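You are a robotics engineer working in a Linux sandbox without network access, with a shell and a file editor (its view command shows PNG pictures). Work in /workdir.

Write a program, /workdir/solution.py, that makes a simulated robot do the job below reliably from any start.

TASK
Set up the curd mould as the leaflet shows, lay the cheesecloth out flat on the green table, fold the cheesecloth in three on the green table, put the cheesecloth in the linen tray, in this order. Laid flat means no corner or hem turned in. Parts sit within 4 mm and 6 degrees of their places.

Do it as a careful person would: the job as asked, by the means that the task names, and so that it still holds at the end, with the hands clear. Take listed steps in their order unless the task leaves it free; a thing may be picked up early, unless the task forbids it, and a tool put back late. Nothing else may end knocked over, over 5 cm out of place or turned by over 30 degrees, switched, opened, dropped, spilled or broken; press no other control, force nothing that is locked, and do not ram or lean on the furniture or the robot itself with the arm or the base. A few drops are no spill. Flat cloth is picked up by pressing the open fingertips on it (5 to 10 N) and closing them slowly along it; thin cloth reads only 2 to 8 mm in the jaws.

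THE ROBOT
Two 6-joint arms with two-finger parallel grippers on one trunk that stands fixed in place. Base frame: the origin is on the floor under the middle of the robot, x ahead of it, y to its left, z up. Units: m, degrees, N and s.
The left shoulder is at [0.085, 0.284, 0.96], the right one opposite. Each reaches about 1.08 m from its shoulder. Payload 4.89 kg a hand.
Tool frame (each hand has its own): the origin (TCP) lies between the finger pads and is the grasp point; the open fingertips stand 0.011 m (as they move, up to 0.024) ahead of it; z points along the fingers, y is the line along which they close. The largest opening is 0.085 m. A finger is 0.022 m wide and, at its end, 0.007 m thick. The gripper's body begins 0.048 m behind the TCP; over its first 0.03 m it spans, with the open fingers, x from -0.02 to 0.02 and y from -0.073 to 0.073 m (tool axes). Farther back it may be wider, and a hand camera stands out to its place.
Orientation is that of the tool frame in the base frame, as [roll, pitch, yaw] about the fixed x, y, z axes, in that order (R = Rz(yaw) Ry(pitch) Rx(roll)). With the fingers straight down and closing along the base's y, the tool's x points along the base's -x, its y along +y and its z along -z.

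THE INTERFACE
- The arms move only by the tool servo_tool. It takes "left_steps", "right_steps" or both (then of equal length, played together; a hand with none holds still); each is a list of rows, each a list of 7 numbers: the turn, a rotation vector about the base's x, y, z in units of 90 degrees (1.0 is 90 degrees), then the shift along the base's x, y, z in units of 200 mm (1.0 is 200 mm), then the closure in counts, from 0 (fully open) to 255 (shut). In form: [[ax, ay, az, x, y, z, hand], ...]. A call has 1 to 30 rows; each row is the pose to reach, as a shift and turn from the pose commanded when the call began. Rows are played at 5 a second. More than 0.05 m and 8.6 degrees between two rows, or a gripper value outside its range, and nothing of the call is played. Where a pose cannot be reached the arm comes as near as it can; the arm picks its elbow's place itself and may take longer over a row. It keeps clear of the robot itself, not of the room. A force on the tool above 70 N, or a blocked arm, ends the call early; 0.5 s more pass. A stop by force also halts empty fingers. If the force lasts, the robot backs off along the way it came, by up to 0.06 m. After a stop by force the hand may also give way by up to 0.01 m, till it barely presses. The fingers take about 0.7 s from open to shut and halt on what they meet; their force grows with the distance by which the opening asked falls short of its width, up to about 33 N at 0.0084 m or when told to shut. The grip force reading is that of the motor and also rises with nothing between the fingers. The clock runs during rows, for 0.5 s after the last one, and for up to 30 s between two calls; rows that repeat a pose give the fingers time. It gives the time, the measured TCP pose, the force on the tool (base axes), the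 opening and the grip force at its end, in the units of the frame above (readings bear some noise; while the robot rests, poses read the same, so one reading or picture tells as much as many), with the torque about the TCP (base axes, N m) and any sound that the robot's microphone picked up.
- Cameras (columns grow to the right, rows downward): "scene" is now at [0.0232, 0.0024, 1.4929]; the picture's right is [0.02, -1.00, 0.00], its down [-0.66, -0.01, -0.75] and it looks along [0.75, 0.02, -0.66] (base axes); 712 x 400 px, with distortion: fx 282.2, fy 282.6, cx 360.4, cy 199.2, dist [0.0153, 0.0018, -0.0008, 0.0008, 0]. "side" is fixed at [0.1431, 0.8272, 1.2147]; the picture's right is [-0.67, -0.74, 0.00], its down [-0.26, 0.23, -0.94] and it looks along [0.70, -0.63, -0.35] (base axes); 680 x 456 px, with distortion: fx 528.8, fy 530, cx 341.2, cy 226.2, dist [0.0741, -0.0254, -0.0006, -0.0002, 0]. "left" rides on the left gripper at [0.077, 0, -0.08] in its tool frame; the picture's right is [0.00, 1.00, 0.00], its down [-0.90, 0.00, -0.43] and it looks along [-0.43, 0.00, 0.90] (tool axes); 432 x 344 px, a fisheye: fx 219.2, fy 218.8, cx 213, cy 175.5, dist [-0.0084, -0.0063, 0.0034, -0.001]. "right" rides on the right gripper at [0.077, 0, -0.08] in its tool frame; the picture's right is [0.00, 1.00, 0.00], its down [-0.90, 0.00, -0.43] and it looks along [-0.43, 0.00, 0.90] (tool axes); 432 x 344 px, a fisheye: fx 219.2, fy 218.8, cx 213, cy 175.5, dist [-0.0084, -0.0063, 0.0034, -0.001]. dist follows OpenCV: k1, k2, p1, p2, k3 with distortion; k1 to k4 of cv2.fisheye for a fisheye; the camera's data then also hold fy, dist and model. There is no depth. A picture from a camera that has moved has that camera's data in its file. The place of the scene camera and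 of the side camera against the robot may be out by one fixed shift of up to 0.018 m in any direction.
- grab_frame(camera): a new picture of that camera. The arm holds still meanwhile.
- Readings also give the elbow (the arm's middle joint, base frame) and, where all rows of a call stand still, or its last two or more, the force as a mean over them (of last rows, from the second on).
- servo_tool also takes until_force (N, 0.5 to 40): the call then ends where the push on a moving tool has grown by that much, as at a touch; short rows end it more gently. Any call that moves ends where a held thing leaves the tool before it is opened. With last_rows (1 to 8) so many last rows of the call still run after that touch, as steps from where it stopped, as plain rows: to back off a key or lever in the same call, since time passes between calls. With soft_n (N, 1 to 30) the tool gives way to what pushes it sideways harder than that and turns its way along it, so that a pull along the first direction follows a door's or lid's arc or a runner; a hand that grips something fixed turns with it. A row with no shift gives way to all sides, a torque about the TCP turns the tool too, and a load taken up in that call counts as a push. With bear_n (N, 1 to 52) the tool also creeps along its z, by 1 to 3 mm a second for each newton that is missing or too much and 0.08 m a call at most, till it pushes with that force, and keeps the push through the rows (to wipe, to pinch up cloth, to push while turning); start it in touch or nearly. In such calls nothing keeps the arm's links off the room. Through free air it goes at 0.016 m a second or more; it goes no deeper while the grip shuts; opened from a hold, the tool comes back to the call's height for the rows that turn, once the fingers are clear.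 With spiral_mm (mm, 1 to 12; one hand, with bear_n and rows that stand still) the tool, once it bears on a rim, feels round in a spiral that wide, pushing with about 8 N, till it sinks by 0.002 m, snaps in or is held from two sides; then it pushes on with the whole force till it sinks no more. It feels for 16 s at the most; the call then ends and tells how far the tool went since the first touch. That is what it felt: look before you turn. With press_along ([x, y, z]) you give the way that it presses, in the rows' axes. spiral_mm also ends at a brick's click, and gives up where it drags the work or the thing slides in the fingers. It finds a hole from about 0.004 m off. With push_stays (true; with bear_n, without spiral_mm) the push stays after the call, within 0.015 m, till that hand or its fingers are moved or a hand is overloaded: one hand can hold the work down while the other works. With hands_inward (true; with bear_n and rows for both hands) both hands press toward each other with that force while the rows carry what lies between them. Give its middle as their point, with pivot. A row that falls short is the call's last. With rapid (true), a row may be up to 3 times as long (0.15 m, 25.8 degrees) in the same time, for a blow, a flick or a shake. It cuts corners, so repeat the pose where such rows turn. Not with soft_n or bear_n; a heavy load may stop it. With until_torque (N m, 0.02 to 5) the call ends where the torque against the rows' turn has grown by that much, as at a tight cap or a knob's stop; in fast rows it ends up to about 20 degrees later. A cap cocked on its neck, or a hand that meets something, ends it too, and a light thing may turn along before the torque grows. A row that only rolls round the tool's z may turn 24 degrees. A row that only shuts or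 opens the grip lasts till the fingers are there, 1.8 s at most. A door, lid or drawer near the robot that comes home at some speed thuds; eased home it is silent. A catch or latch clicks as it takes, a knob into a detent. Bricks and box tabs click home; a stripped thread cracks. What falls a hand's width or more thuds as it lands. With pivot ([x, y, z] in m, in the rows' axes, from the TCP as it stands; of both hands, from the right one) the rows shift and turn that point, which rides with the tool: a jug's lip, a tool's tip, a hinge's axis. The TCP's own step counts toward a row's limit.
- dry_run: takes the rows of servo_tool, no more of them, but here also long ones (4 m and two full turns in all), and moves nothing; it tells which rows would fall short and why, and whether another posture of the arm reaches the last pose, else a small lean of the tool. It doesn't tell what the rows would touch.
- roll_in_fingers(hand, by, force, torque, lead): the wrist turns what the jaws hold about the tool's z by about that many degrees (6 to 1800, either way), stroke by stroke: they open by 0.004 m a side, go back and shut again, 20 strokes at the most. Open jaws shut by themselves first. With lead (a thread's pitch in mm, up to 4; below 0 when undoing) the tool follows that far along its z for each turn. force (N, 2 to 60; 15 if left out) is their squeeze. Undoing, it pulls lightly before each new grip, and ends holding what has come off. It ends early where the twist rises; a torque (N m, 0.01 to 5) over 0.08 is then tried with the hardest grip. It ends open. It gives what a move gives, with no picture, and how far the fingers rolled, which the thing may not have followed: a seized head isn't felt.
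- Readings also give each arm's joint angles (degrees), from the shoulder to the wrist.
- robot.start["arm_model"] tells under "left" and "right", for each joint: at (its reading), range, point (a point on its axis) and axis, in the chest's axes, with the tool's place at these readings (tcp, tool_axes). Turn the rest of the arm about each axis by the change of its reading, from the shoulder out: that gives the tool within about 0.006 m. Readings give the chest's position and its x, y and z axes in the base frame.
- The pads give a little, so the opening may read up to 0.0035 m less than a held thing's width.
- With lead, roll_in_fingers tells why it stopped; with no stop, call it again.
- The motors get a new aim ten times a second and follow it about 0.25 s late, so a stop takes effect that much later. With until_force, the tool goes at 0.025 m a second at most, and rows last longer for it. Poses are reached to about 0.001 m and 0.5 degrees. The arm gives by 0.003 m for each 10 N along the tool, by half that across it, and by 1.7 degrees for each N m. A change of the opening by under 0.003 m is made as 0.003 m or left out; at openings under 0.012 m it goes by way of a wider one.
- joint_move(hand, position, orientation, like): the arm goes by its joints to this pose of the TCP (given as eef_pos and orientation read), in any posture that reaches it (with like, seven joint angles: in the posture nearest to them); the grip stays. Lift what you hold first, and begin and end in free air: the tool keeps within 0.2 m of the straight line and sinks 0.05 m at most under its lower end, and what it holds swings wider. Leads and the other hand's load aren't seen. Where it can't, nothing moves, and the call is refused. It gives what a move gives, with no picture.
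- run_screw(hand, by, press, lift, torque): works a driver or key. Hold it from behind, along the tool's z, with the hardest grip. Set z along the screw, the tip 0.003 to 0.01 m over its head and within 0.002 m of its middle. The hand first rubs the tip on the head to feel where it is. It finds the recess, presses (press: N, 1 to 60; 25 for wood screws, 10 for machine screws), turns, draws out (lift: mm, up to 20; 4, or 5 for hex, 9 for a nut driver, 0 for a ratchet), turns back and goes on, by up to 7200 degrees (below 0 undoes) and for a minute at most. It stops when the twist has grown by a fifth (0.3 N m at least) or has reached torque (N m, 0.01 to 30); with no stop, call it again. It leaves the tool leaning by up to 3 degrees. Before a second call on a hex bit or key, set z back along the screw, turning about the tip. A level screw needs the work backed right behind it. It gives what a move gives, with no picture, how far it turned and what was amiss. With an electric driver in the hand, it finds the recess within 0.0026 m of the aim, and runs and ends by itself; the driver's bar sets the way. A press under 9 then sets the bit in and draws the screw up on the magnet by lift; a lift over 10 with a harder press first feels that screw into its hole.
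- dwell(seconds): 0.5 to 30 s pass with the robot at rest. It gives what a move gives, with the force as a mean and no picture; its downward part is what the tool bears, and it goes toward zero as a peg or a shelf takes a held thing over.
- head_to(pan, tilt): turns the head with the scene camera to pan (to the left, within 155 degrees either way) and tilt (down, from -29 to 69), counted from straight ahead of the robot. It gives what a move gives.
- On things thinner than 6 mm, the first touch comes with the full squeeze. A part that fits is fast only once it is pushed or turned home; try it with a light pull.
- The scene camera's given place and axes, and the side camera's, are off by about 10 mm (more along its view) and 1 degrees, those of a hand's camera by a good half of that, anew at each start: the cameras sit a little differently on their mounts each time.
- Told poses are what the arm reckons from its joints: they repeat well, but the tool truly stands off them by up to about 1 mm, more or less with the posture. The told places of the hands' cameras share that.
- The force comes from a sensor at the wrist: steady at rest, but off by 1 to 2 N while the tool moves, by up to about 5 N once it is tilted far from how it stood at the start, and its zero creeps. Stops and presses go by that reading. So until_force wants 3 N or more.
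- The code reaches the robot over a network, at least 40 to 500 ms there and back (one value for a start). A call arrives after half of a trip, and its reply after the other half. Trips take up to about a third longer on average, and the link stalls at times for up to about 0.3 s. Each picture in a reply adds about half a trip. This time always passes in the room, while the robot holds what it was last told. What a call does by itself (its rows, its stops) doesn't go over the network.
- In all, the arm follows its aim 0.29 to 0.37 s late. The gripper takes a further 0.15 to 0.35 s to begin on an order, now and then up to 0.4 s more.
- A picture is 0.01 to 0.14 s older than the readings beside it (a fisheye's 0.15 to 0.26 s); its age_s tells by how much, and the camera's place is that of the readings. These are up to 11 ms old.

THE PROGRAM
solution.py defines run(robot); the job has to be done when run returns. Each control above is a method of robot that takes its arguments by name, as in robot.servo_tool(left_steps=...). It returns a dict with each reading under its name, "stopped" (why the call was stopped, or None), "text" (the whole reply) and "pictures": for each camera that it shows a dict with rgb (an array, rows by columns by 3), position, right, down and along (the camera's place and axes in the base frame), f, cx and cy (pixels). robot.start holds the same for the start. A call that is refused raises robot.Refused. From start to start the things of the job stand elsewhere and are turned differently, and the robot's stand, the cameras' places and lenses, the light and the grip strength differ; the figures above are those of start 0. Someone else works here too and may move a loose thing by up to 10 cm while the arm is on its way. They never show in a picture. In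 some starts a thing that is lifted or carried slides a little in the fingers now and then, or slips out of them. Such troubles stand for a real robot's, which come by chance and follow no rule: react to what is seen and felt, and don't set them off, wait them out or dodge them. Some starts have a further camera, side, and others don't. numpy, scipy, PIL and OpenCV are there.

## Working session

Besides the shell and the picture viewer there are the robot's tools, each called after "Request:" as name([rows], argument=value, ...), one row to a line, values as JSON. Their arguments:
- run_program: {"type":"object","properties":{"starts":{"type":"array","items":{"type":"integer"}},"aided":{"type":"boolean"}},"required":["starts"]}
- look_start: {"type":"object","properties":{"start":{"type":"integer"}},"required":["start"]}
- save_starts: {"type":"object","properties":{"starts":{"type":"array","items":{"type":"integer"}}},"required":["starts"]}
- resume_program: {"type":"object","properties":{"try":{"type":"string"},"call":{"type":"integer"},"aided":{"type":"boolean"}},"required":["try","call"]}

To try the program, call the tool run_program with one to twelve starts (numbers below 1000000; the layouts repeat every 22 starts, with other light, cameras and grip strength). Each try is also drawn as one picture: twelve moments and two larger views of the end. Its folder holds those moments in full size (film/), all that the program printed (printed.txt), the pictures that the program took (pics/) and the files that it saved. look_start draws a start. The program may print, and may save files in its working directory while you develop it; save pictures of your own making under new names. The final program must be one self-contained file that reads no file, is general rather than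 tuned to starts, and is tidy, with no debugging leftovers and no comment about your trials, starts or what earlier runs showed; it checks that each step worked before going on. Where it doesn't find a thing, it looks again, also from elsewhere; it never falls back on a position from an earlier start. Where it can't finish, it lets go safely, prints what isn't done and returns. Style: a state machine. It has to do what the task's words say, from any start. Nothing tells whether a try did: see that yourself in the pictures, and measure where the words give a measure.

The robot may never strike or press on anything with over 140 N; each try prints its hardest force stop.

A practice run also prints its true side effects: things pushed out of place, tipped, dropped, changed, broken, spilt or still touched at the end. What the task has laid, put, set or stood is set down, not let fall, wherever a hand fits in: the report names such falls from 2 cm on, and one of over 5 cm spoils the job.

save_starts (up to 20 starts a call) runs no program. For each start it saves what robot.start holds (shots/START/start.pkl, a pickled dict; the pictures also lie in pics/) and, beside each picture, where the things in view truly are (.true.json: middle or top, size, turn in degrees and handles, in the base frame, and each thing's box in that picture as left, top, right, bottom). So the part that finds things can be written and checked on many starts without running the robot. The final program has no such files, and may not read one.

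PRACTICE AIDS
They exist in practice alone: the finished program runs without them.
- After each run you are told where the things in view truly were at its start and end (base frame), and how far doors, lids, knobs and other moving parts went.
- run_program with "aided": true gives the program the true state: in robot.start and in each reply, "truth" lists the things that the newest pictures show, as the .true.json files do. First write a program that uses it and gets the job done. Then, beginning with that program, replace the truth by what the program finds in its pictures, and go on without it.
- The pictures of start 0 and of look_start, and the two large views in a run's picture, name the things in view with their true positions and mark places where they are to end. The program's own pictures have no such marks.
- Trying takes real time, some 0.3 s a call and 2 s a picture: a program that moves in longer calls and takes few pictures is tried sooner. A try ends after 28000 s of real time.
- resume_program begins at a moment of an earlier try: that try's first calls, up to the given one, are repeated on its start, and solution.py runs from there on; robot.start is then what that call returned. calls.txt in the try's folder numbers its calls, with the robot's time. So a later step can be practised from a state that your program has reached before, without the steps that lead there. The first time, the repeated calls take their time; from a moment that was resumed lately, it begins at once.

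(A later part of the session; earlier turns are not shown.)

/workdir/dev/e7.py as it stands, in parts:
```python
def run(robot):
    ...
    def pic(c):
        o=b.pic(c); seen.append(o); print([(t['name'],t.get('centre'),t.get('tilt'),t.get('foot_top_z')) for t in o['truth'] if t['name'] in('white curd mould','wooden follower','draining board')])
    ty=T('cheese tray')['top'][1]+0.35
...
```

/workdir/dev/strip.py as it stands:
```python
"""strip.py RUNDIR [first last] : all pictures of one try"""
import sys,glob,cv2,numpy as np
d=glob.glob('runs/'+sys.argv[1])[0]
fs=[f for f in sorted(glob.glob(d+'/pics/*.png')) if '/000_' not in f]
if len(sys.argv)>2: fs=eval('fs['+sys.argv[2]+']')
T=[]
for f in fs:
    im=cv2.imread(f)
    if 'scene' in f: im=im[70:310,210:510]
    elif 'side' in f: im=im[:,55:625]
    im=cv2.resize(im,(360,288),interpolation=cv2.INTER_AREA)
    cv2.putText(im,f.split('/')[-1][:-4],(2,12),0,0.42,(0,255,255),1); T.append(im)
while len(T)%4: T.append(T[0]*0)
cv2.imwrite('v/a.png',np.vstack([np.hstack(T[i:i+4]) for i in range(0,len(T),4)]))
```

```bash
cd /workdir; sed -n '/^#15 /,$p' runs/008_start0/log.txt | grep -v ' pic ' | sed 's/draining board/B/;s/white curd mould/M/;s/wooden follower/F/' | cut -c1-175; python3 dev/strip.py '008_start0' '9:'
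```

```text
#15 play t=22.1 real=44 left [0.6999, 0.3798, 0.969] F[0.7, -0.2, 0.3] w0.0853 gf0 right [0.5999, -0.4501, 1.0999] F[0.1, 0.3, 0.0] w0.0853 gf0 
#16 play t=24.7 real=48 left [0.8873, 0.4535, 0.892] F[0.6, -0.3, 0.7] w0.0853 gf0 
[('B', [0.731, 0.243, 0.753], 0, [0.74, 0.766]), ('M', [0.887, 0.454, 0.769], 0, [0.74, 0.798]), ('F', [0.749, 0.444, 0.762], 0, [0.74, 0.785])]
#18 play t=26.9 real=51 left [0.8865, 0.4973, 0.8052] F[0.0, -0.6, 0.9] w0.0345 gf0 
[('B', [0.731, 0.243, 0.753], 0, [0.74, 0.766]), ('M', [0.887, 0.454, 0.769], 0, [0.74, 0.798]), ('F', [0.749, 0.444, 0.762], 0, [0.74, 0.785])]
#20 play t=28.7 real=55 left [0.8865, 0.497, 0.8065] F[-1.6, -0.7, 4.6] w0.0065 gf33 
[('B', [0.731, 0.243, 0.753], 0, [0.74, 0.766]), ('M', [0.886, 0.455, 0.77], 1, [0.74, 0.799]), ('F', [0.749, 0.444, 0.762], 0, [0.74, 0.785])]
#22 play t=30.4 real=61 left [0.8871, 0.497, 0.8686] F[-0.2, 0.2, -2.3] w0.0053 gf31 
[('B', [0.731, 0.243, 0.753], 0, [0.74, 0.766]), ('M', [0.887, 0.458, 0.827], 8, [0.79, 0.863]), ('F', [0.749, 0.444, 0.762], 0, [0.74, 0.785])]
[('B', [0.731, 0.243, 0.753], 0, [0.74, 0.766]), ('M', [0.887, 0.458, 0.827], 8, [0.79, 0.863]), ('F', [0.749, 0.444, 0.762], 0, [0.74, 0.785])]
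#25 play t=32.3 real=67 left [0.7869, 0.362, 0.8698] F[-0.2, -0.6, 1.1] w0.0000 gf24 stopped in row 4 (left hand): the held thing left the tool; the commanded pose is now the 
[('B', [0.731, 0.243, 0.753], 0, [0.74, 0.766]), ('M', [0.852, 0.437, 0.769], 0, [0.74, 0.798]), ('F', [0.749, 0.444, 0.762], 0, [0.74, 0.785])]
#27 play t=35.4 real=72 left [0.6657, 0.1688, 0.8393] F[0.7, 0.2, 0.7] w0.0000 gf24 
#28 play t=37.7 real=77 left [0.6663, 0.1677, 0.8096] F[0.3, -0.2, 0.6] w0.0000 gf24 
[('B', [0.731, 0.243, 0.753], 0, [0.74, 0.766]), ('M', [0.852, 0.437, 0.769], 0, [0.74, 0.798]), ('F', [0.749, 0.444, 0.762], 0, [0.74, 0.785])]
#30 play t=39.9 real=82 left [0.6666, 0.1679, 0.8704] F[0.5, -0.5, 0.6] w0.0340 gf0 
#31 play t=42.1 real=85 left [0.7604, 0.2419, 0.8994] F[-0.1, -0.1, 0.4] w0.0848 gf0 
[('B', [0.731, 0.243, 0.753], 0, [0.74, 0.766]), ('M', [0.852, 0.437, 0.769], 0, [0.74, 0.798]), ('F', [0.749, 0.444, 0.762], 0, [0.74, 0.785])]
#33 play t=44.1 real=91 left [0.7484, 0.4445, 0.8802] F[-0.2, -0.7, 0.3] w0.0848 gf0 
[('B', [0.731, 0.243, 0.753], 0, [0.74, 0.766]), ('M', [0.852, 0.437, 0.769], 0, [0.74, 0.798]), ('F', [0.749, 0.444, 0.762], 0, [0.74, 0.785])]
#35 play t=46.3 real=96 left [0.7499, 0.4432, 0.7821] F[-0.3, 0.7, 1.0] w0.0540 gf0 
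#36 play t=47.8 real=99 left [0.7499, 0.4433, 0.7822] F[-0.2, 0.7, 1.2] w0.0255 gf33 
[('B', [0.731, 0.243, 0.753], 0, [0.74, 0.766]), ('M', [0.852, 0.437, 0.769], 0, [0.74, 0.798]), ('F', [0.749, 0.443, 0.762], 0, [0.74, 0.785])]
#38 play t=49.6 real=105 left [0.7487, 0.4442, 0.8898] F[0.3, 0.1, -0.3] w0.0255 gf32 
[('B', [0.731, 0.243, 0.753], 0, [0.74, 0.766]), ('M', [0.852, 0.437, 0.769], 0, [0.74, 0.798]), ('F', [0.747, 0.444, 0.87], 0, [0.848, 0.893])]
[('B', [0.731, 0.243, 0.753], 0, [0.74, 0.766]), ('M', [0.852, 0.437, 0.769], 0, [0.74, 0.798]), ('F', [0.747, 0.444, 0.87], 0, [0.848, 0.893])]
#41 play t=51.4 real=111 left [0.8517, 0.4361, 0.8905] F[-0.3, 0.2, 0.0] w0.0255 gf34 
[('B', [0.731, 0.243, 0.753], 0, [0.74, 0.766]), ('M', [0.852, 0.437, 0.769], 0, [0.74, 0.798]), ('F', [0.851, 0.437, 0.87], 0, [0.848, 0.893])]
#43 play t=52.7 real=115 left [0.8521, 0.4377, 0.8676] F[-0.7, -0.3, 0.4] w0.0255 gf33 
#44 play t=56.2 real=124 left [0.8524, 0.4366, 0.8204] F[0.7, -0.1, 1.3] w0.0255 gf33 stopped in row 12 (left hand): the force on the tool changed by as much as was asked; the
[('B', [0.731, 0.243, 0.753], 0, [0.74, 0.766]), ('M', [0.852, 0.437, 0.769], 0, [0.74, 0.798]), ('F', [0.851, 0.437, 0.801], 0, [0.778, 0.823])]
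#46 play t=58.4 real=130 left [0.8521, 0.4368, 0.88] F[-0.1, 0.2, 0.1] w0.0493 gf0 
#47 play t=61.0 real=132 left [0.882, 0.4383, 0.9201] F[0.2, -0.2, 1.1] w0.0853 gf0 
[('B', [0.731, 0.243, 0.753], 0, [0.74, 0.766]), ('M', [0.852, 0.437, 0.769], 0, [0.74, 0.798]), ('F', [0.851, 0.437, 0.8], 0, [0.778, 0.823])]
[('B', [0.731, 0.243, 0.753], 0, [0.74, 0.766]), ('M', [0.852, 0.437, 0.769], 0, [0.74, 0.798]), ('F', [0.851, 0.437, 0.8], 0, [0.778, 0.823])]
```

View /workdir/v/a.png

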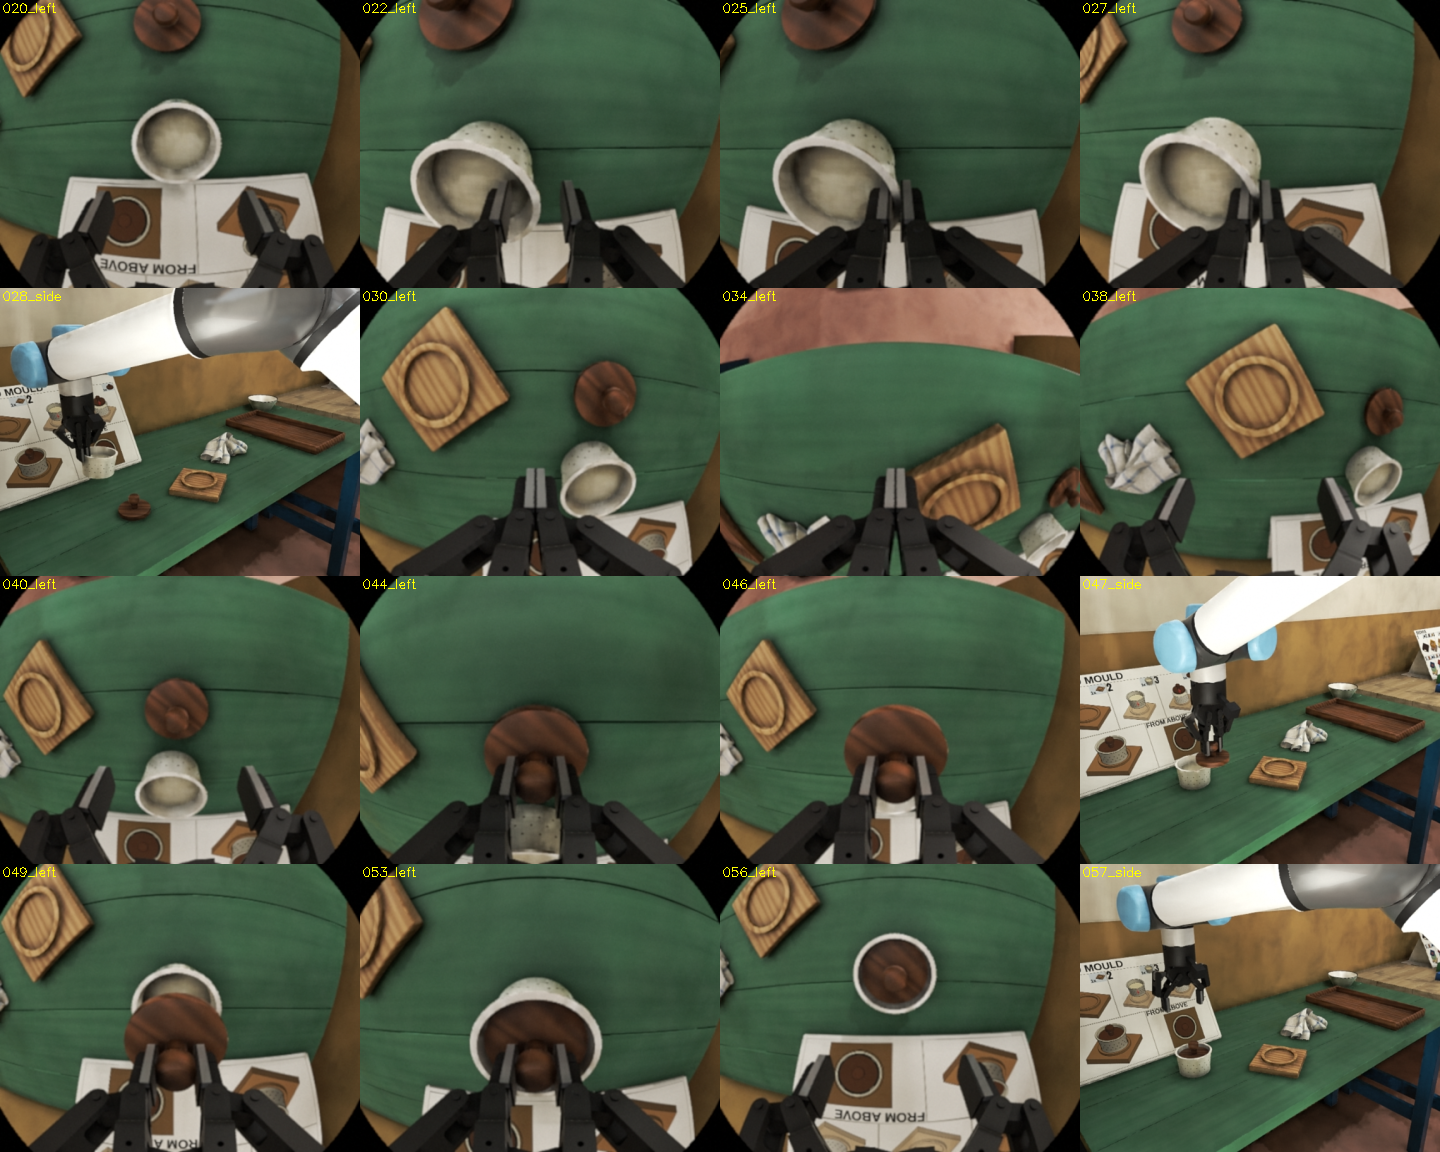

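```bash
cd /workdir; for s in 2 8 3 9 12; do echo == $s; sed -n '/^#18 /,/^#29 /p' runs/008_start$s/log.txt | grep -v ' pic ' | sed -E "s/.*white curd mould', ([^)]*)\).*/   M \1/" | uniq | cut -c1-150 | sed -E 's/real=[0-9]+ left//'; done; python3 -c "
import cv2,numpy as np
a=[cv2.resize(cv2.imread('runs/008_start0/pics/'+n+'.png')[y:y+140,x:x+170],None,fx=3,fy=3,interpolation=cv2.INTER_CUBIC) for n,x,y in [('028_side',130,210),('057_side',130,210),('020_left',130,100)]]
cv2.imwrite('v/a.png',np.hstack(a))"
```

```text
== 2
#18 play t=28.4  [0.8146, 0.5262, 0.8206] F[-5.6, -0.4, 29.9] w0.0333 gf8 
   M [0.856, 0.527, 0.769], 0, [0.74, 0.798]
#20 play t=34.7  [0.8151, 0.525, 0.8214] F[-2.6, -3.0, 30.4] w0.0017 gf8 
   M [0.857, 0.528, 0.769], 1, [0.74, 0.799]
#22 play t=36.5  [0.8124, 0.5263, 0.8539] F[-0.4, 0.2, -0.2] w0.0000 gf23 stopped in row 3 (left hand): the held thing left the tool; the 
   M [0.856, 0.529, 0.769], 0, [0.74, 0.798]
#25 play t=40.5  [0.8363, 0.2479, 0.8698] F[-0.8, 0.5, -0.2] w0.0000 gf25 
   M [0.856, 0.529, 0.769], 0, [0.74, 0.798]
#27 play t=44.2  [0.8165, -0.076, 0.8396] F[0.1, 0.3, 0.1] w0.0000 gf24 
#28 play t=47.6  [0.8164, -0.078, 0.8097] F[-0.1, 0.7, 0.3] w0.0000 gf24 
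== 8
#18 play t=25.4  [0.8325, 0.7236, 0.8046] F[-0.3, -0.3, 0.4] w0.0344 gf0 
   M [0.808, 0.621, 0.769], 0, [0.74, 0.798]
#20 play t=27.1  [0.8325, 0.7236, 0.8047] F[-0.4, -0.2, 0.4] w0.0000 gf32 
   M [0.808, 0.621, 0.769], 0, [0.74, 0.798]
#22 play t=28.8  [0.8321, 0.7228, 0.8694] F[0.2, -0.2, -0.1] w0.0000 gf32 
   M [0.808, 0.621, 0.769], 0, [0.74, 0.798]
#25 play t=32.1  [0.7723, 0.4456, 0.8704] F[-0.3, -0.2, -0.3] w0.0000 gf32 
   M [0.808, 0.621, 0.769], 0, [0.74, 0.798]
#27 play t=34.0  [0.7372, 0.2262, 0.8396] F[-0.4, -0.2, 0.5] w0.0000 gf33 
#28 play t=36.4  [0.7377, 0.2275, 0.81] F[0.2, -0.3, 0.4] w0.0000 gf32 
== 3
#18 play t=20.6  [0.8381, 0.5443, 0.8047] F[-0.1, 0.1, -0.3] w0.0345 gf0 
   M [0.838, 0.501, 0.769], 0, [0.74, 0.798]
#20 play t=22.1  [0.8382, 0.5435, 0.8064] F[-0.7, -1.6, 3.4] w0.0067 gf43 
   M [0.839, 0.501, 0.77], 1, [0.739, 0.801]
#22 play t=23.7  [0.8377, 0.5445, 0.8679] F[0.3, 0.3, -3.8] w0.0061 gf42 
   M [0.839, 0.505, 0.827], 8, [0.789, 0.865]
#25 play t=26.1  [0.8224, 0.227, 0.8695] F[0.5, 1.9, -1.2] w0.0061 gf42 
   M [0.823, 0.187, 0.829], 8, [0.791, 0.867]
#27 play t=27.1  [0.8214, 0.2242, 0.8404] F[-0.2, 1.2, -2.5] w0.0061 gf42 
#28 play t=28.5  [0.8213, 0.2244, 0.8324] F[-0.5, -0.1, -1.8] w0.0061 gf42 stopped in row 4 (left hand): the force on the tool changed by 
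== 9
#18 play t=22.4  [0.8674, 0.3934, 0.8035] F[0.2, 0.2, 0.5] w0.0346 gf0 
   M [0.868, 0.35, 0.769], 0, [0.74, 0.798]
#20 play t=24.1  [0.8678, 0.3931, 0.8054] F[-0.4, -1.1, 2.7] w0.0076 gf32 
   M [0.868, 0.351, 0.77], 1, [0.739, 0.8]
#22 play t=25.8  [0.8676, 0.3937, 0.8679] F[0.5, 0.4, -3.1] w0.0065 gf32 
   M [0.867, 0.354, 0.828], 8, [0.791, 0.865]
#25 play t=28.1  [0.7339, 0.2001, 0.8702] F[0.4, 0.5, -2.5] w0.0065 gf31 
   M [0.734, 0.16, 0.83], 8, [0.793, 0.867]
#27 play t=29.2  [0.7341, 0.1964, 0.841] F[-0.3, -0.3, -2.2] w0.0065 gf31 
#28 play t=30.7  [0.7342, 0.197, 0.8317] F[-0.2, 0.0, -1.9] w0.0065 gf31 stopped in row 4 (left hand): the force on the tool changed by as
== 12
#18 play t=23.7  [0.6818, 0.2719, 0.805] F[0.4, 0.2, 0.4] w0.0343 gf0 
   M [0.681, 0.229, 0.769], 0, [0.74, 0.798]
#20 play t=25.7  [0.6816, 0.2718, 0.806] F[0.4, -1.1, 2.7] w0.0071 gf28 
   M [0.683, 0.229, 0.769], 1, [0.74, 0.799]
#22 play t=27.7  [0.681, 0.2721, 0.8691] F[0.7, 0.4, -2.0] w0.0061 gf27 
   M [0.682, 0.232, 0.827], 8, [0.79, 0.865]
   M [0.682, 0.232, 0.827], 8, [0.79, 0.864]
#25 play t=30.6  [0.8678, 0.2338, 0.8697] F[-0.1, 0.9, -2.2] w0.0061 gf28 
   M [0.869, 0.194, 0.828], 8, [0.791, 0.865]
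#27 play t=32.0  [0.8669, 0.231, 0.84] F[0.1, 0.1, -2.2] w0.0061 gf27 
#28 play t=33.6  [0.8672, 0.2311, 0.8333] F[0.4, -0.3, -1.8] w0.0061 gf27 stopped in row 4 (left hand): the force on the tool changed by a
```

View /workdir/v/a.png

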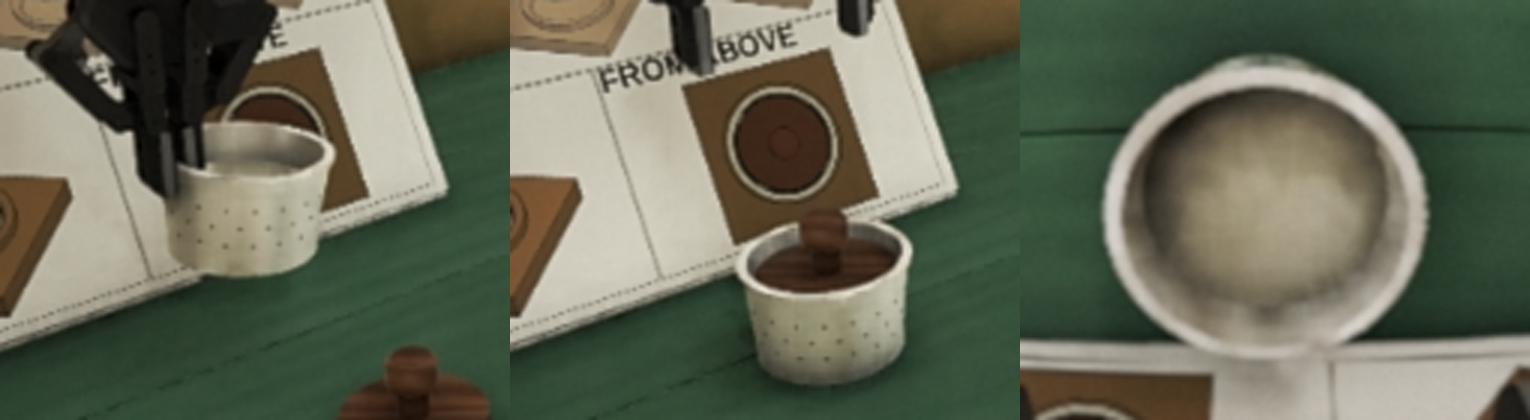

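```bash
cd /workdir; ls; ls dev runs | head -120; cat dev/lib0.py
```

```text
dev
pics
runs
shots
solution.py
start0
v
dev:
cam.py
e2.py
e3.py
e4.py
e5.py
e6.py
e7.py
lib0.py
sheet.py
strip.py

runs:
002_start0
003_start0
003_start1
003_start4
003_start5
004_start0
004_start1
004_start11
004_start14
004_start18
004_start2
004_start3
004_start4
004_start5
004_start6
004_start7
004_start9
005_start0
006_start0
007_start115
007_start27
007_start49
007_start5
007_start71
007_start93
008_start0
008_start12
008_start2
008_start3
008_start8
008_start9
import numpy as np, time, os, json, pickle
import cv2
from scipy.spatial.transform import Rotation as Rot, Slerp

HANDS=('left','right')
def rot(rpy): return Rot.from_euler('xyz', rpy, degrees=True)
def down(yaw=0, tilt=0, azim=0):
    a=np.radians(azim)
    return Rot.from_rotvec(np.radians(tilt)*np.array([np.sin(a),-np.cos(a),0]))*Rot.from_euler('z', yaw, degrees=True)*rot([180,0,180])
def counts(w): return float(np.clip((0.085-w)/0.085*228,0,255)) if w>0 else 255.0
T0=time.time()
LOG=open('log.txt','w')
_print=print
def print(*a,**k):
    _print(*a,file=LOG,flush=True)
BASE={'left':np.array([0.06,0.42,0.96]),'right':np.array([0.06,-0.42,0.96])}
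def stretch(h,p,R):
    z=R.as_matrix()[:,2]; w=np.array(p)-0.242*z-BASE[h]
    r=np.hypot(w[0],w[1]); a=np.arctan2(w[1],w[0])+(1 if h=='left' else -1)*np.arcsin(0.134/r)
    n=np.array([-np.sin(a),np.cos(a),0]); u=np.cross(z,n); u/=np.linalg.norm(u)
    w=w-n*(w@n)-0.1*u
    return np.linalg.norm(w)
def leaned(h,p,yaw):
    best=None
    for t in range(0,32,2):
        for sg in (1,-1):
            R=down(yaw)*Rot.from_euler('y',sg*t,degrees=True)
            d=stretch(h,p,R)
            if d<0.803: return R
            if best is None or d<best[0]: best=(d,R)
    return best[1]
def outward(h,p,yaw=0):
    d=np.array(p)-BASE[h]; az=np.degrees(np.arctan2(d[1],d[0]))
    for t in range(0,52,2):
        R=down(yaw,t,az)
        if stretch(h,p,R)<0.80: break
    return R
def tip_z(R,w=0.03):
    m=R.as_matrix()
    return 0.023*(-m[2,2])+0.011*abs(m[2,0])
OTHER={'left':'right','right':'left'}
SG={'left':1,'right':-1}
def pinch(b,spec,w=0.035,z=0.74,force=7,rows=2):
    """spec: hand -> (xy, yaw)"""
    up={};lo={}
    for h,(xy,yaw) in spec.items():
        R=leaned(h,[xy[0],xy[1],0.80],yaw); ax=R.as_matrix()[:,2]
        p=np.array([xy[0],xy[1],z])-ax*0.023; p[2]=z+tip_z(R)
        up[h]=(p+[0,0,0.04],R,counts(w)); lo[h]=(p+[0,0,0.003],)
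    b.go(up,{**lo,'v':0.02})
    b.go({**{h:() for h in spec},'n':3},{**{h:(None,None,255.) for h in spec},'n':rows},bear_n=force,press_along=[0,0,-1])
def truth(b,name):
    return [t for t in b.last['truth'] if t['name']==name][0]
class Rig:
    def __init__(s, robot):
        s.r=robot; s.last=robot.start; s.n=0
        s.g={h:(0.0 if s.last[h+'_width']>0.08 else 255.0 if s.last[h+'_width']<0.009 else counts(s.last[h+'_width'])) for h in HANDS}
    def pos(s,h): return np.array(s.last[h+'_eef_pos'])
    def ori(s,h): return rot(s.last[h+'_orientation'])
    def log(s,tag,hs):
        print('#%d %s t=%.1f real=%.0f'%(s.n,tag,s.last['time_s'],time.time()-T0),*['%s %s F%s w%.4f gf%.0f'%(h,s.last[h+'_eef_pos'],s.last[h+'_wrist_force'],s.last[h+'_width'],s.last[h+'_grip_force']) for h in hs],s.last['stopped'] or '',flush=True)
    def play(s, paths, **kw):
        n=max(len(p) for p in paths.values())
        for k in range(0,n,30):
            a={}
            for h,p in paths.items():
                p=p+[p[-1]]*(n-len(p)); p0=s.pos(h); R0=s.ori(h)
                a[h+'_steps']=[[*map(float,(R*R0.inv()).as_rotvec()/(np.pi/2)),*map(float,(q-p0)/0.2),float(g)] for q,R,g in p[k:k+30]]
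                s.g[h]=a[h+'_steps'][-1][-1]
            s.last=s.r.servo_tool(**a,**kw); s.n+=1
            s.log('play',paths)
            if s.last['stopped']: break
        return s.last
    def go(s, *legs, v=0.045, **kw):
        # each leg: {hand:(p,R,g)}, optional 'v','n'
        hs=[h for h in HANDS if any(h in l for l in legs)]
        cur={h:(s.pos(h),s.ori(h),s.g[h]) for h in hs}; paths={h:[] for h in hs}
        for l in legs:
            tg={}
            for h in hs:
                t=list(l.get(h,()))+[None]*3
                tg[h]=tuple(cur[h][i] if t[i] is None else (np.array(t[0],float) if i==0 else t[i]) for i in range(3))
            n=l.get('n',1)
            for h in hs:
                n=max(n,int(np.ceil(np.linalg.norm(tg[h][0]-cur[h][0])/l.get('v',v))),int(np.ceil(np.degrees((tg[h][1]*cur[h][1].inv()).magnitude())/l.get('w',8.0))))
            for h in hs:
                (p0,R0,g0),(p1,R1,g1)=cur[h],tg[h]; rv=(R1*R0.inv()).as_rotvec()
                for i in range(1,n+1):
                    paths[h].append((p0+(p1-p0)*i/n,Rot.from_rotvec(rv*i/n)*R0,g0+(g1-g0)*i/n))
            cur=tg
        return s.play(paths,**kw)
    def move(s,h,p=None,R=None,g=None,v=0.045,n=1,**kw):
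        return s.go({h:(p,R,g),'n':n,'v':v},**kw)
    def pic(s,c):
        o=s.r.grab_frame(camera=c); s.n+=1
        t=s.cloth(o)
        print('#%d pic'%s.n,c,sorted(os.listdir('pics'))[-1] if os.path.isdir('pics') else '', t and (t['own_corners'],t['lies_open'],t['top_z']),flush=True)
        return o
    def cloth(s,o=None):
        o=o or s.last
        t=[t for t in o.get('truth',[]) if 'cloth' in t['name']]
        return t[0] if t else None
```

```bash
cd /workdir; cat dev/cam.py; cat dev/sheet.py; cat dev/strip.py; cat dev/e7.py; cat dev/e6.py
```

```text
import json,cv2,numpy as np
def load(f):
    d=json.load(open(f[:-4]+'.json')); d={k:(np.array(v) if isinstance(v,list) else v) for k,v in d.items()}
    d['rgb']=cv2.imread(f)[:,:,::-1].copy(); return d
def project(c,P):
    q=(np.asarray(P,float)-c['position'])@np.array([c['right'],c['down'],c['along']]).T
    k=c['dist']
    if c['model']=='fisheye':
        r=np.hypot(q[...,0],q[...,1])+1e-12; t=np.arctan2(r,q[...,2]); t2=t*t
        s=t*(1+t2*(k[0]+t2*(k[1]+t2*(k[2]+t2*k[3]))))/r; x,y=q[...,0]*s,q[...,1]*s
    else:
        a,b=q[...,0]/q[...,2],q[...,1]/q[...,2]; r2=a*a+b*b; s=1+r2*(k[0]+r2*(k[1]+r2*k[4]))
        x=a*s+2*k[2]*a*b+k[3]*(r2+2*a*a); y=b*s+k[2]*(r2+2*b*b)+2*k[3]*a*b
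    return np.stack([c['cx']+c['f']*x,c['cy']+c['fy']*y],-1)
def ortho(c,x0,x1,y0,y1,z=0.741,res=0.001):
    X,Y=np.meshgrid(np.arange(x1,x0,-res),np.arange(y1,y0,-res),indexing='ij')
    uv=project(c,np.stack([X,Y,np.full_like(X,z)],-1)).astype(np.float32)
    return cv2.remap(c['rgb'],uv[...,0],uv[...,1],cv2.INTER_CUBIC)
"""sheet.py RUN out.png cols [filter...] : contact sheet of a batch's pictures (one row per start)"""
import sys,glob,cv2,numpy as np,re
def tile(f,W=240,H=200):
    im=cv2.imread(f)
    if 'scene' in f: im=im[100:300,240:480]
    elif 'side' in f: im=im[:,60:620]
    else: im=im[:300,36:396]
    im=cv2.resize(im,(W,H),interpolation=cv2.INTER_AREA)
    cv2.putText(im,f.split('start')[1].split('/')[0]+':'+f.split('/')[-1][:-4],(2,12),0,0.42,(0,255,255),1)
    return im
if __name__=='__main__':
    run=sys.argv[1]; idx=eval(sys.argv[2]); per=int(sys.argv[3]) if len(sys.argv)>3 else 1
    ds=sorted(glob.glob(f'runs/{run}_start*'),key=lambda d:int(d.split('start')[1]))
    if len(sys.argv)>4: ds=[d for d in ds if d.split('start')[1] in sys.argv[4].split(',')]
    rows=[]
    for d in ds:
        fs=[f for f in sorted(glob.glob(d+'/pics/*.png')) if '/000_' not in f]
        rows.append(np.hstack([tile(fs[i]) if -len(fs)<=i<len(fs) else np.zeros((200,240,3),np.uint8) for i in idx]))
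    while len(rows)%per: rows.append(rows[0]*0)
    cv2.imwrite('v/a.png',np.vstack([np.hstack(rows[i:i+per]) for i in range(0,len(rows),per)]))
"""strip.py RUNDIR [first last] : all pictures of one try"""
import sys,glob,cv2,numpy as np
d=glob.glob('runs/'+sys.argv[1])[0]
fs=[f for f in sorted(glob.glob(d+'/pics/*.png')) if '/000_' not in f]
if len(sys.argv)>2: fs=eval('fs['+sys.argv[2]+']')
T=[]
for f in fs:
    im=cv2.imread(f)
    if 'scene' in f: im=im[70:310,210:510]
    elif 'side' in f: im=im[:,55:625]
    im=cv2.resize(im,(360,288),interpolation=cv2.INTER_AREA)
    cv2.putText(im,f.split('/')[-1][:-4],(2,12),0,0.42,(0,255,255),1); T.append(im)
while len(T)%4: T.append(T[0]*0)
cv2.imwrite('v/a.png',np.vstack([np.hstack(T[i:i+4]) for i in range(0,len(T),4)]))
def run(robot):
    b=Rig(robot)
    def T(n):
        for o in [b.last]+seen[::-1]:
            for t in o.get('truth',[]):
                if t['name']==n: return t
    seen=[robot.start]
    def pic(c):
        o=b.pic(c); seen.append(o); print([(t['name'],t.get('centre'),t.get('tilt'),t.get('foot_top_z')) for t in o['truth'] if t['name'] in('white curd mould','wooden follower','draining board')])
    ty=T('cheese tray')['top'][1]+0.35
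    b.go({'left':([0.6,0.45,1.1],down()),'right':([0.6,-0.45,1.1],down())}); pic('scene')
    for dx,dy,z,yaw,tilt in [(0.74,0.0,0.97,0,0),(0.70,-0.03,0.93,70,0),(0.70,0.03,0.93,-70,0),(0.72,0,0.90,0,20)]:
        b.go({'left':([dx,ty+0.33+dy,z],down(yaw,tilt)),'right':([dx,ty-0.15+dy,z],down(yaw,tilt))}); pic('left'); pic('right')
    b.go({'left':([0.7,ty+0.33,0.97],down()),'right':([0.6,-0.45,1.1],down())})
    m=np.array(T('white curd mould')['centre']); b.move('left',[m[0],m[1],0.89],down()); pic('left')
    m=np.array(T('white curd mould')['centre']); side=np.array([0,0.043,0])
    b.go({'left':(np.r_[m[:2],0.85]+side,None,counts(0.028))},{'left':(np.r_[m[:2],0.805]+side,),'v':0.015})
    pic('left')
    b.go({'left':(None,None,255.)}); pic('left')
    b.move('left',np.r_[m[:2],0.87]+side,v=0.02); pic('left'); pic('side')
    d=np.array(T('draining board')['centre'])
    b.move('left',np.r_[d[:2],0.87]+side); pic('left')
    d=np.array(T('draining board')['centre']); m=np.array(T('white curd mould')['centre']); off=b.pos('left')-m; off[2]=0
    b.move('left',np.r_[d[:2],0.84]+off)
    b.move('left',np.r_[d[:2],0.81]+off,v=0.004,until_force=4); pic('left')
    b.go({'left':(None,None,counts(0.028))},{'left':(b.pos('left')+[0,0,0.06],)})
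    b.move('left',np.r_[d[:2]+[0.03,0],0.90],down(),0); pic('left')
    f=np.array(T('wooden follower')['centre']); b.move('left',[f[0],f[1],0.88]); pic('left')
    f=np.array(T('wooden follower')['centre'])
    b.go({'left':(np.r_[f[:2],0.83],None,counts(0.05))},{'left':(np.r_[f[:2],0.782],),'v':0.015})
    b.go({'left':(None,None,255.)}); pic('left')
    b.move('left',np.r_[f[:2],0.89],v=0.03); pic('left'); pic('side')
    m=np.array(T('white curd mould')['centre'])
    b.move('left',np.r_[m[:2],0.89]); pic('left')
    b.move('left',np.r_[m[:2],0.868])
    b.move('left',np.r_[m[:2],0.82],v=0.004,until_force=4); pic('left')
    b.go({'left':(None,None,counts(0.045))},{'left':(b.pos('left')+[0,0,0.06],)})
    b.move('left',np.r_[m[:2]+[0.03,0],0.92],down(),0); pic('left'); pic('side')
def run(robot):
    b=Rig(robot)
    start=int(os.getcwd().split('start')[-1]); var=start//22
    c=b.cloth(); oc=np.array(c['own_corners']); cen=np.array(c['centre'])
    k=oc[1]; d=cen[:2]-k[:2]; d/=np.linalg.norm(d); h='right'
    def attempt(xy,var):
        p=np.r_[xy,0.763]
        b.go({h:(p+[0,0,0.1],down(),counts(0.035))},{h:(p+[0,0,0.03],)},{h:(p+[0,0,0.003],),'v':0.02})
        print('variant',var)
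        if var==0: b.go({h:(),'n':3},{h:(None,None,255.),'n':2},bear_n=7)
        if var==1: b.go({h:(),'n':3},bear_n=7); b.go({h:(None,None,255.),'n':6},bear_n=7)
        if var==2: b.go({h:(),'n':3},bear_n=7); b.go({h:(None,None,255.),'n':1},bear_n=7)
        if var in(3,4,5): b.move(h,p-[0,0,0.01],v=0.003,until_force=5); 
        if var==3: b.go({h:(None,None,255.),'n':1})
        if var==4: b.go({h:(b.pos(h)+[0,0,0.001],None,255.),'n':6},{h:(),'n':2})
        if var==5: b.go({h:(b.pos(h)+[0,0,0.001],None,215.),'n':1},{h:(b.pos(h)+[0,0,0.003],),'n':1},{h:(None,None,255.),'n':1})
        b.go({h:(None,None,255.),'n':2})
        b.go({h:(b.pos(h)+[0,0,0.01],None,255.),'n':2})
        b.go({h:(None,None,254.),'n':1},{h:(None,None,255.),'n':2})
        b.go({h:(b.pos(h)+[0,0,0.06],None,255.),'n':2})
    attempt([0.66,cen[1]-0.05],var)
    attempt(k[:2]+d*0.008,var)
    b.pic(h)
    b.go({h:(None,None,225.),'n':1},{h:(None,None,255.),'n':1})
    b.pic(h)
```

View /workdir/start0/pics/000_scene.png

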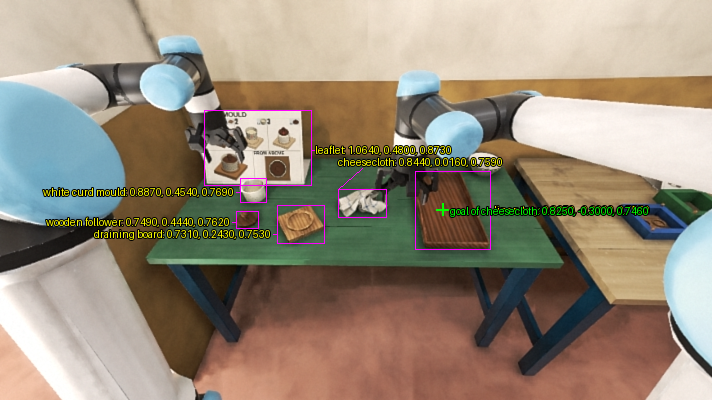

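```bash
cd /workdir; cat dev/e3.py; echo ------; cat dev/e4.py; echo -----; cat dev/e5.py; python dev/strip.py '005_start0'; ls runs/005_start0 runs/005_start0/pics | head -80
```

```text
def run(robot):
    b=Rig(robot)
    start=int(os.getcwd().split('start')[-1])
    c=b.cloth(); oc=np.array(c['own_corners']); cen=np.array(c['centre'])
    ty=[t for t in robot.start['truth'] if t['name']=='cheese tray'][0]['top'][1]+0.35
    yc=ty-0.055
    k=oc[3] if np.linalg.norm(oc[3,:2]-cen[:2])>np.linalg.norm(oc[1,:2]-cen[:2])-0.01 else oc[1]
    d=cen[:2]-k[:2]; d/=np.linalg.norm(d)
    h='left' if k[1]>cen[1] else 'right'; o=OTHER[h]
    yaw=np.degrees(np.arctan2(d[1],d[0]))-90; yaw=(yaw+90)%180-90; yaw=np.clip(yaw,-30,30)
    p=k[:2]+d*0.004
    q=[p[0]-0.03,p[1],0.90]
    b.go({o:([0.55,0.45*SG[o],1.08],down()),h:(q,leaned(h,q,yaw))})
    b.pic(h)
    pinch(b,h,p,yaw,look=True)
    q=[0.72,yc,1.24]
    b.go({h:(b.pos(h)+[-0.02,0,0.05],)},{h:(q,outward(h,q))})
    b.pic('scene')
    if start%2:
        q=[0.98,yc,0.79]
        b.go({h:([0.53,yc,1.22],down())},{h:([0.53,yc,0.95],)},{h:([0.60,yc,0.80],)},{h:(q,outward(h,q)),'v':0.035})
    else:
        q=[0.93,yc,1.2]
        b.go({h:(q,outward(h,q))},{h:(),'n':3},{h:([0.9,yc,1.12],outward(h,[0.9,yc,1.12]))},{h:([0.62,yc,0.82],down())},{h:([0.55,yc,0.80],down())})
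    b.pic('scene'); b.pic(h)
    q=[0.80,yc+SG[o]*0.2,1.0]
    b.move(o,q,outward(o,q))
    b.pic(o)
------
def run(robot):
    b=Rig(robot); b.pic('scene')
    oc=np.array(b.cloth()['own_corners']); yc=-0.02
    b.move('right',[0.50,-0.10,0.82],down())
    b.pic('scene')
    oc=np.array(b.cloth()['own_corners'])
    q=[0.76,0.0,0.92]; b.move('left',q,down()); b.pic('left')
    pinch(b,{'left':(oc[0,:2]+[-0.012,0.005],-30)})
    b.pic('left')
    b.go({'left':(b.pos('left')+[0,0,0.05],),'right':()},{'left':([0.7,yc+0.13,1.1],down(0)),'right':([0.7,yc-0.13,1.1],down(0))})
    b.pic('scene');b.pic('side')
    b.go({'left':([0.7,yc+0.17,1.1],),'right':([0.7,yc-0.17,1.1],),'v':0.004},until_force=3)
    b.pic('scene');b.pic('side')
    s=(b.pos('left')[1]-b.pos('right')[1])/2-0.004
    def both(x,z,**k):
        return {**{h:([x,yc+SG[h]*s,z],outward(h,[x,yc+SG[h]*s,z])) for h in HANDS},**k}
    b.go(both(0.53,1.1),both(0.53,0.95),both(0.60,0.80),both(0.88,0.785,v=0.03),both(0.895,0.772,v=0.01))
    b.pic('scene');b.pic('side')
    b.go({h:(None,None,counts(0.03)) for h in HANDS},{h:(b.pos(h)+[0,0,0.06],) for h in HANDS})
    b.go({'right':([0.6,-0.4,1.05],down(),0),'left':([0.79,yc,0.98],down(),0)})
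    b.pic('left');b.pic('scene');b.pic('side')
-----
def cyaw(d,ref=0):
    y=np.degrees(np.arctan2(d[1],d[0]))-90
    return (y-ref+90)%180-90+ref
def run(robot):
    b=Rig(robot); b.pic('scene')
    oc=np.array(b.cloth()['own_corners']); yc=-0.025; cen=np.array(b.cloth()['centre'])
    spec={}
    for h,k in(('left',0),('right',1)):
        d=cen[:2]-oc[k,:2]; d/=np.linalg.norm(d)
        spec[h]=(oc[k,:2]+0.008*d,cyaw(d))
    b.go({h:([*spec[h][0],0.88],leaned(h,[*spec[h][0],0.88],spec[h][1])) for h in HANDS})
    pinch(b,spec)
    b.pic('left');b.pic('right')
    b.go({h:(b.pos(h)+[0,0,0.05],) for h in HANDS},{'left':([0.7,yc+0.13,1.1],down(45)),'right':([0.7,yc-0.13,1.1],down(-45))})
    b.go({'left':([0.7,yc+0.17,1.1],),'right':([0.7,yc-0.17,1.1],),'v':0.004},until_force=3)
    b.pic('scene');b.pic('side')
    s=(b.pos('left')[1]-b.pos('right')[1])/2-0.002
    def both(x,z,**k):
        return {**{h:([x,yc+SG[h]*s,z],outward(h,[x,yc+SG[h]*s,z],45*SG[h])) for h in HANDS},**k}
    b.go(both(0.90,1.10),{**both(0.90,1.10),'n':2},both(0.88,1.04),both(0.66,0.80),both(0.61,0.772,v=0.02))
    b.pic('scene');b.pic('side')
    b.go({h:(None,None,counts(0.03)) for h in HANDS},{h:(b.pos(h)+[0,0,0.06],) for h in HANDS})
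    b.go({'right':([0.6,-0.4,1.05],down(),0),'left':([0.79,yc,0.98],down(),0)})
    b.pic('left');b.pic('scene');b.pic('side')
runs/005_start0:
calls.txt
film
film.png
log.txt
pics
printed.txt
solution.py

runs/005_start0/pics:
018_left.json
018_left.png
019_scene.json
019_scene.png
021_scene.json
021_scene.png
023_left.json
023_left.png
027_left.json
027_left.png
029_scene.json
029_scene.png
030_side.json
030_side.png
032_scene.json
032_scene.png
033_side.json
033_side.png
036_scene.json
036_scene.png
037_side.json
037_side.png
041_left.json
041_left.png
042_scene.json
042_scene.png
043_side.json
043_side.png
```

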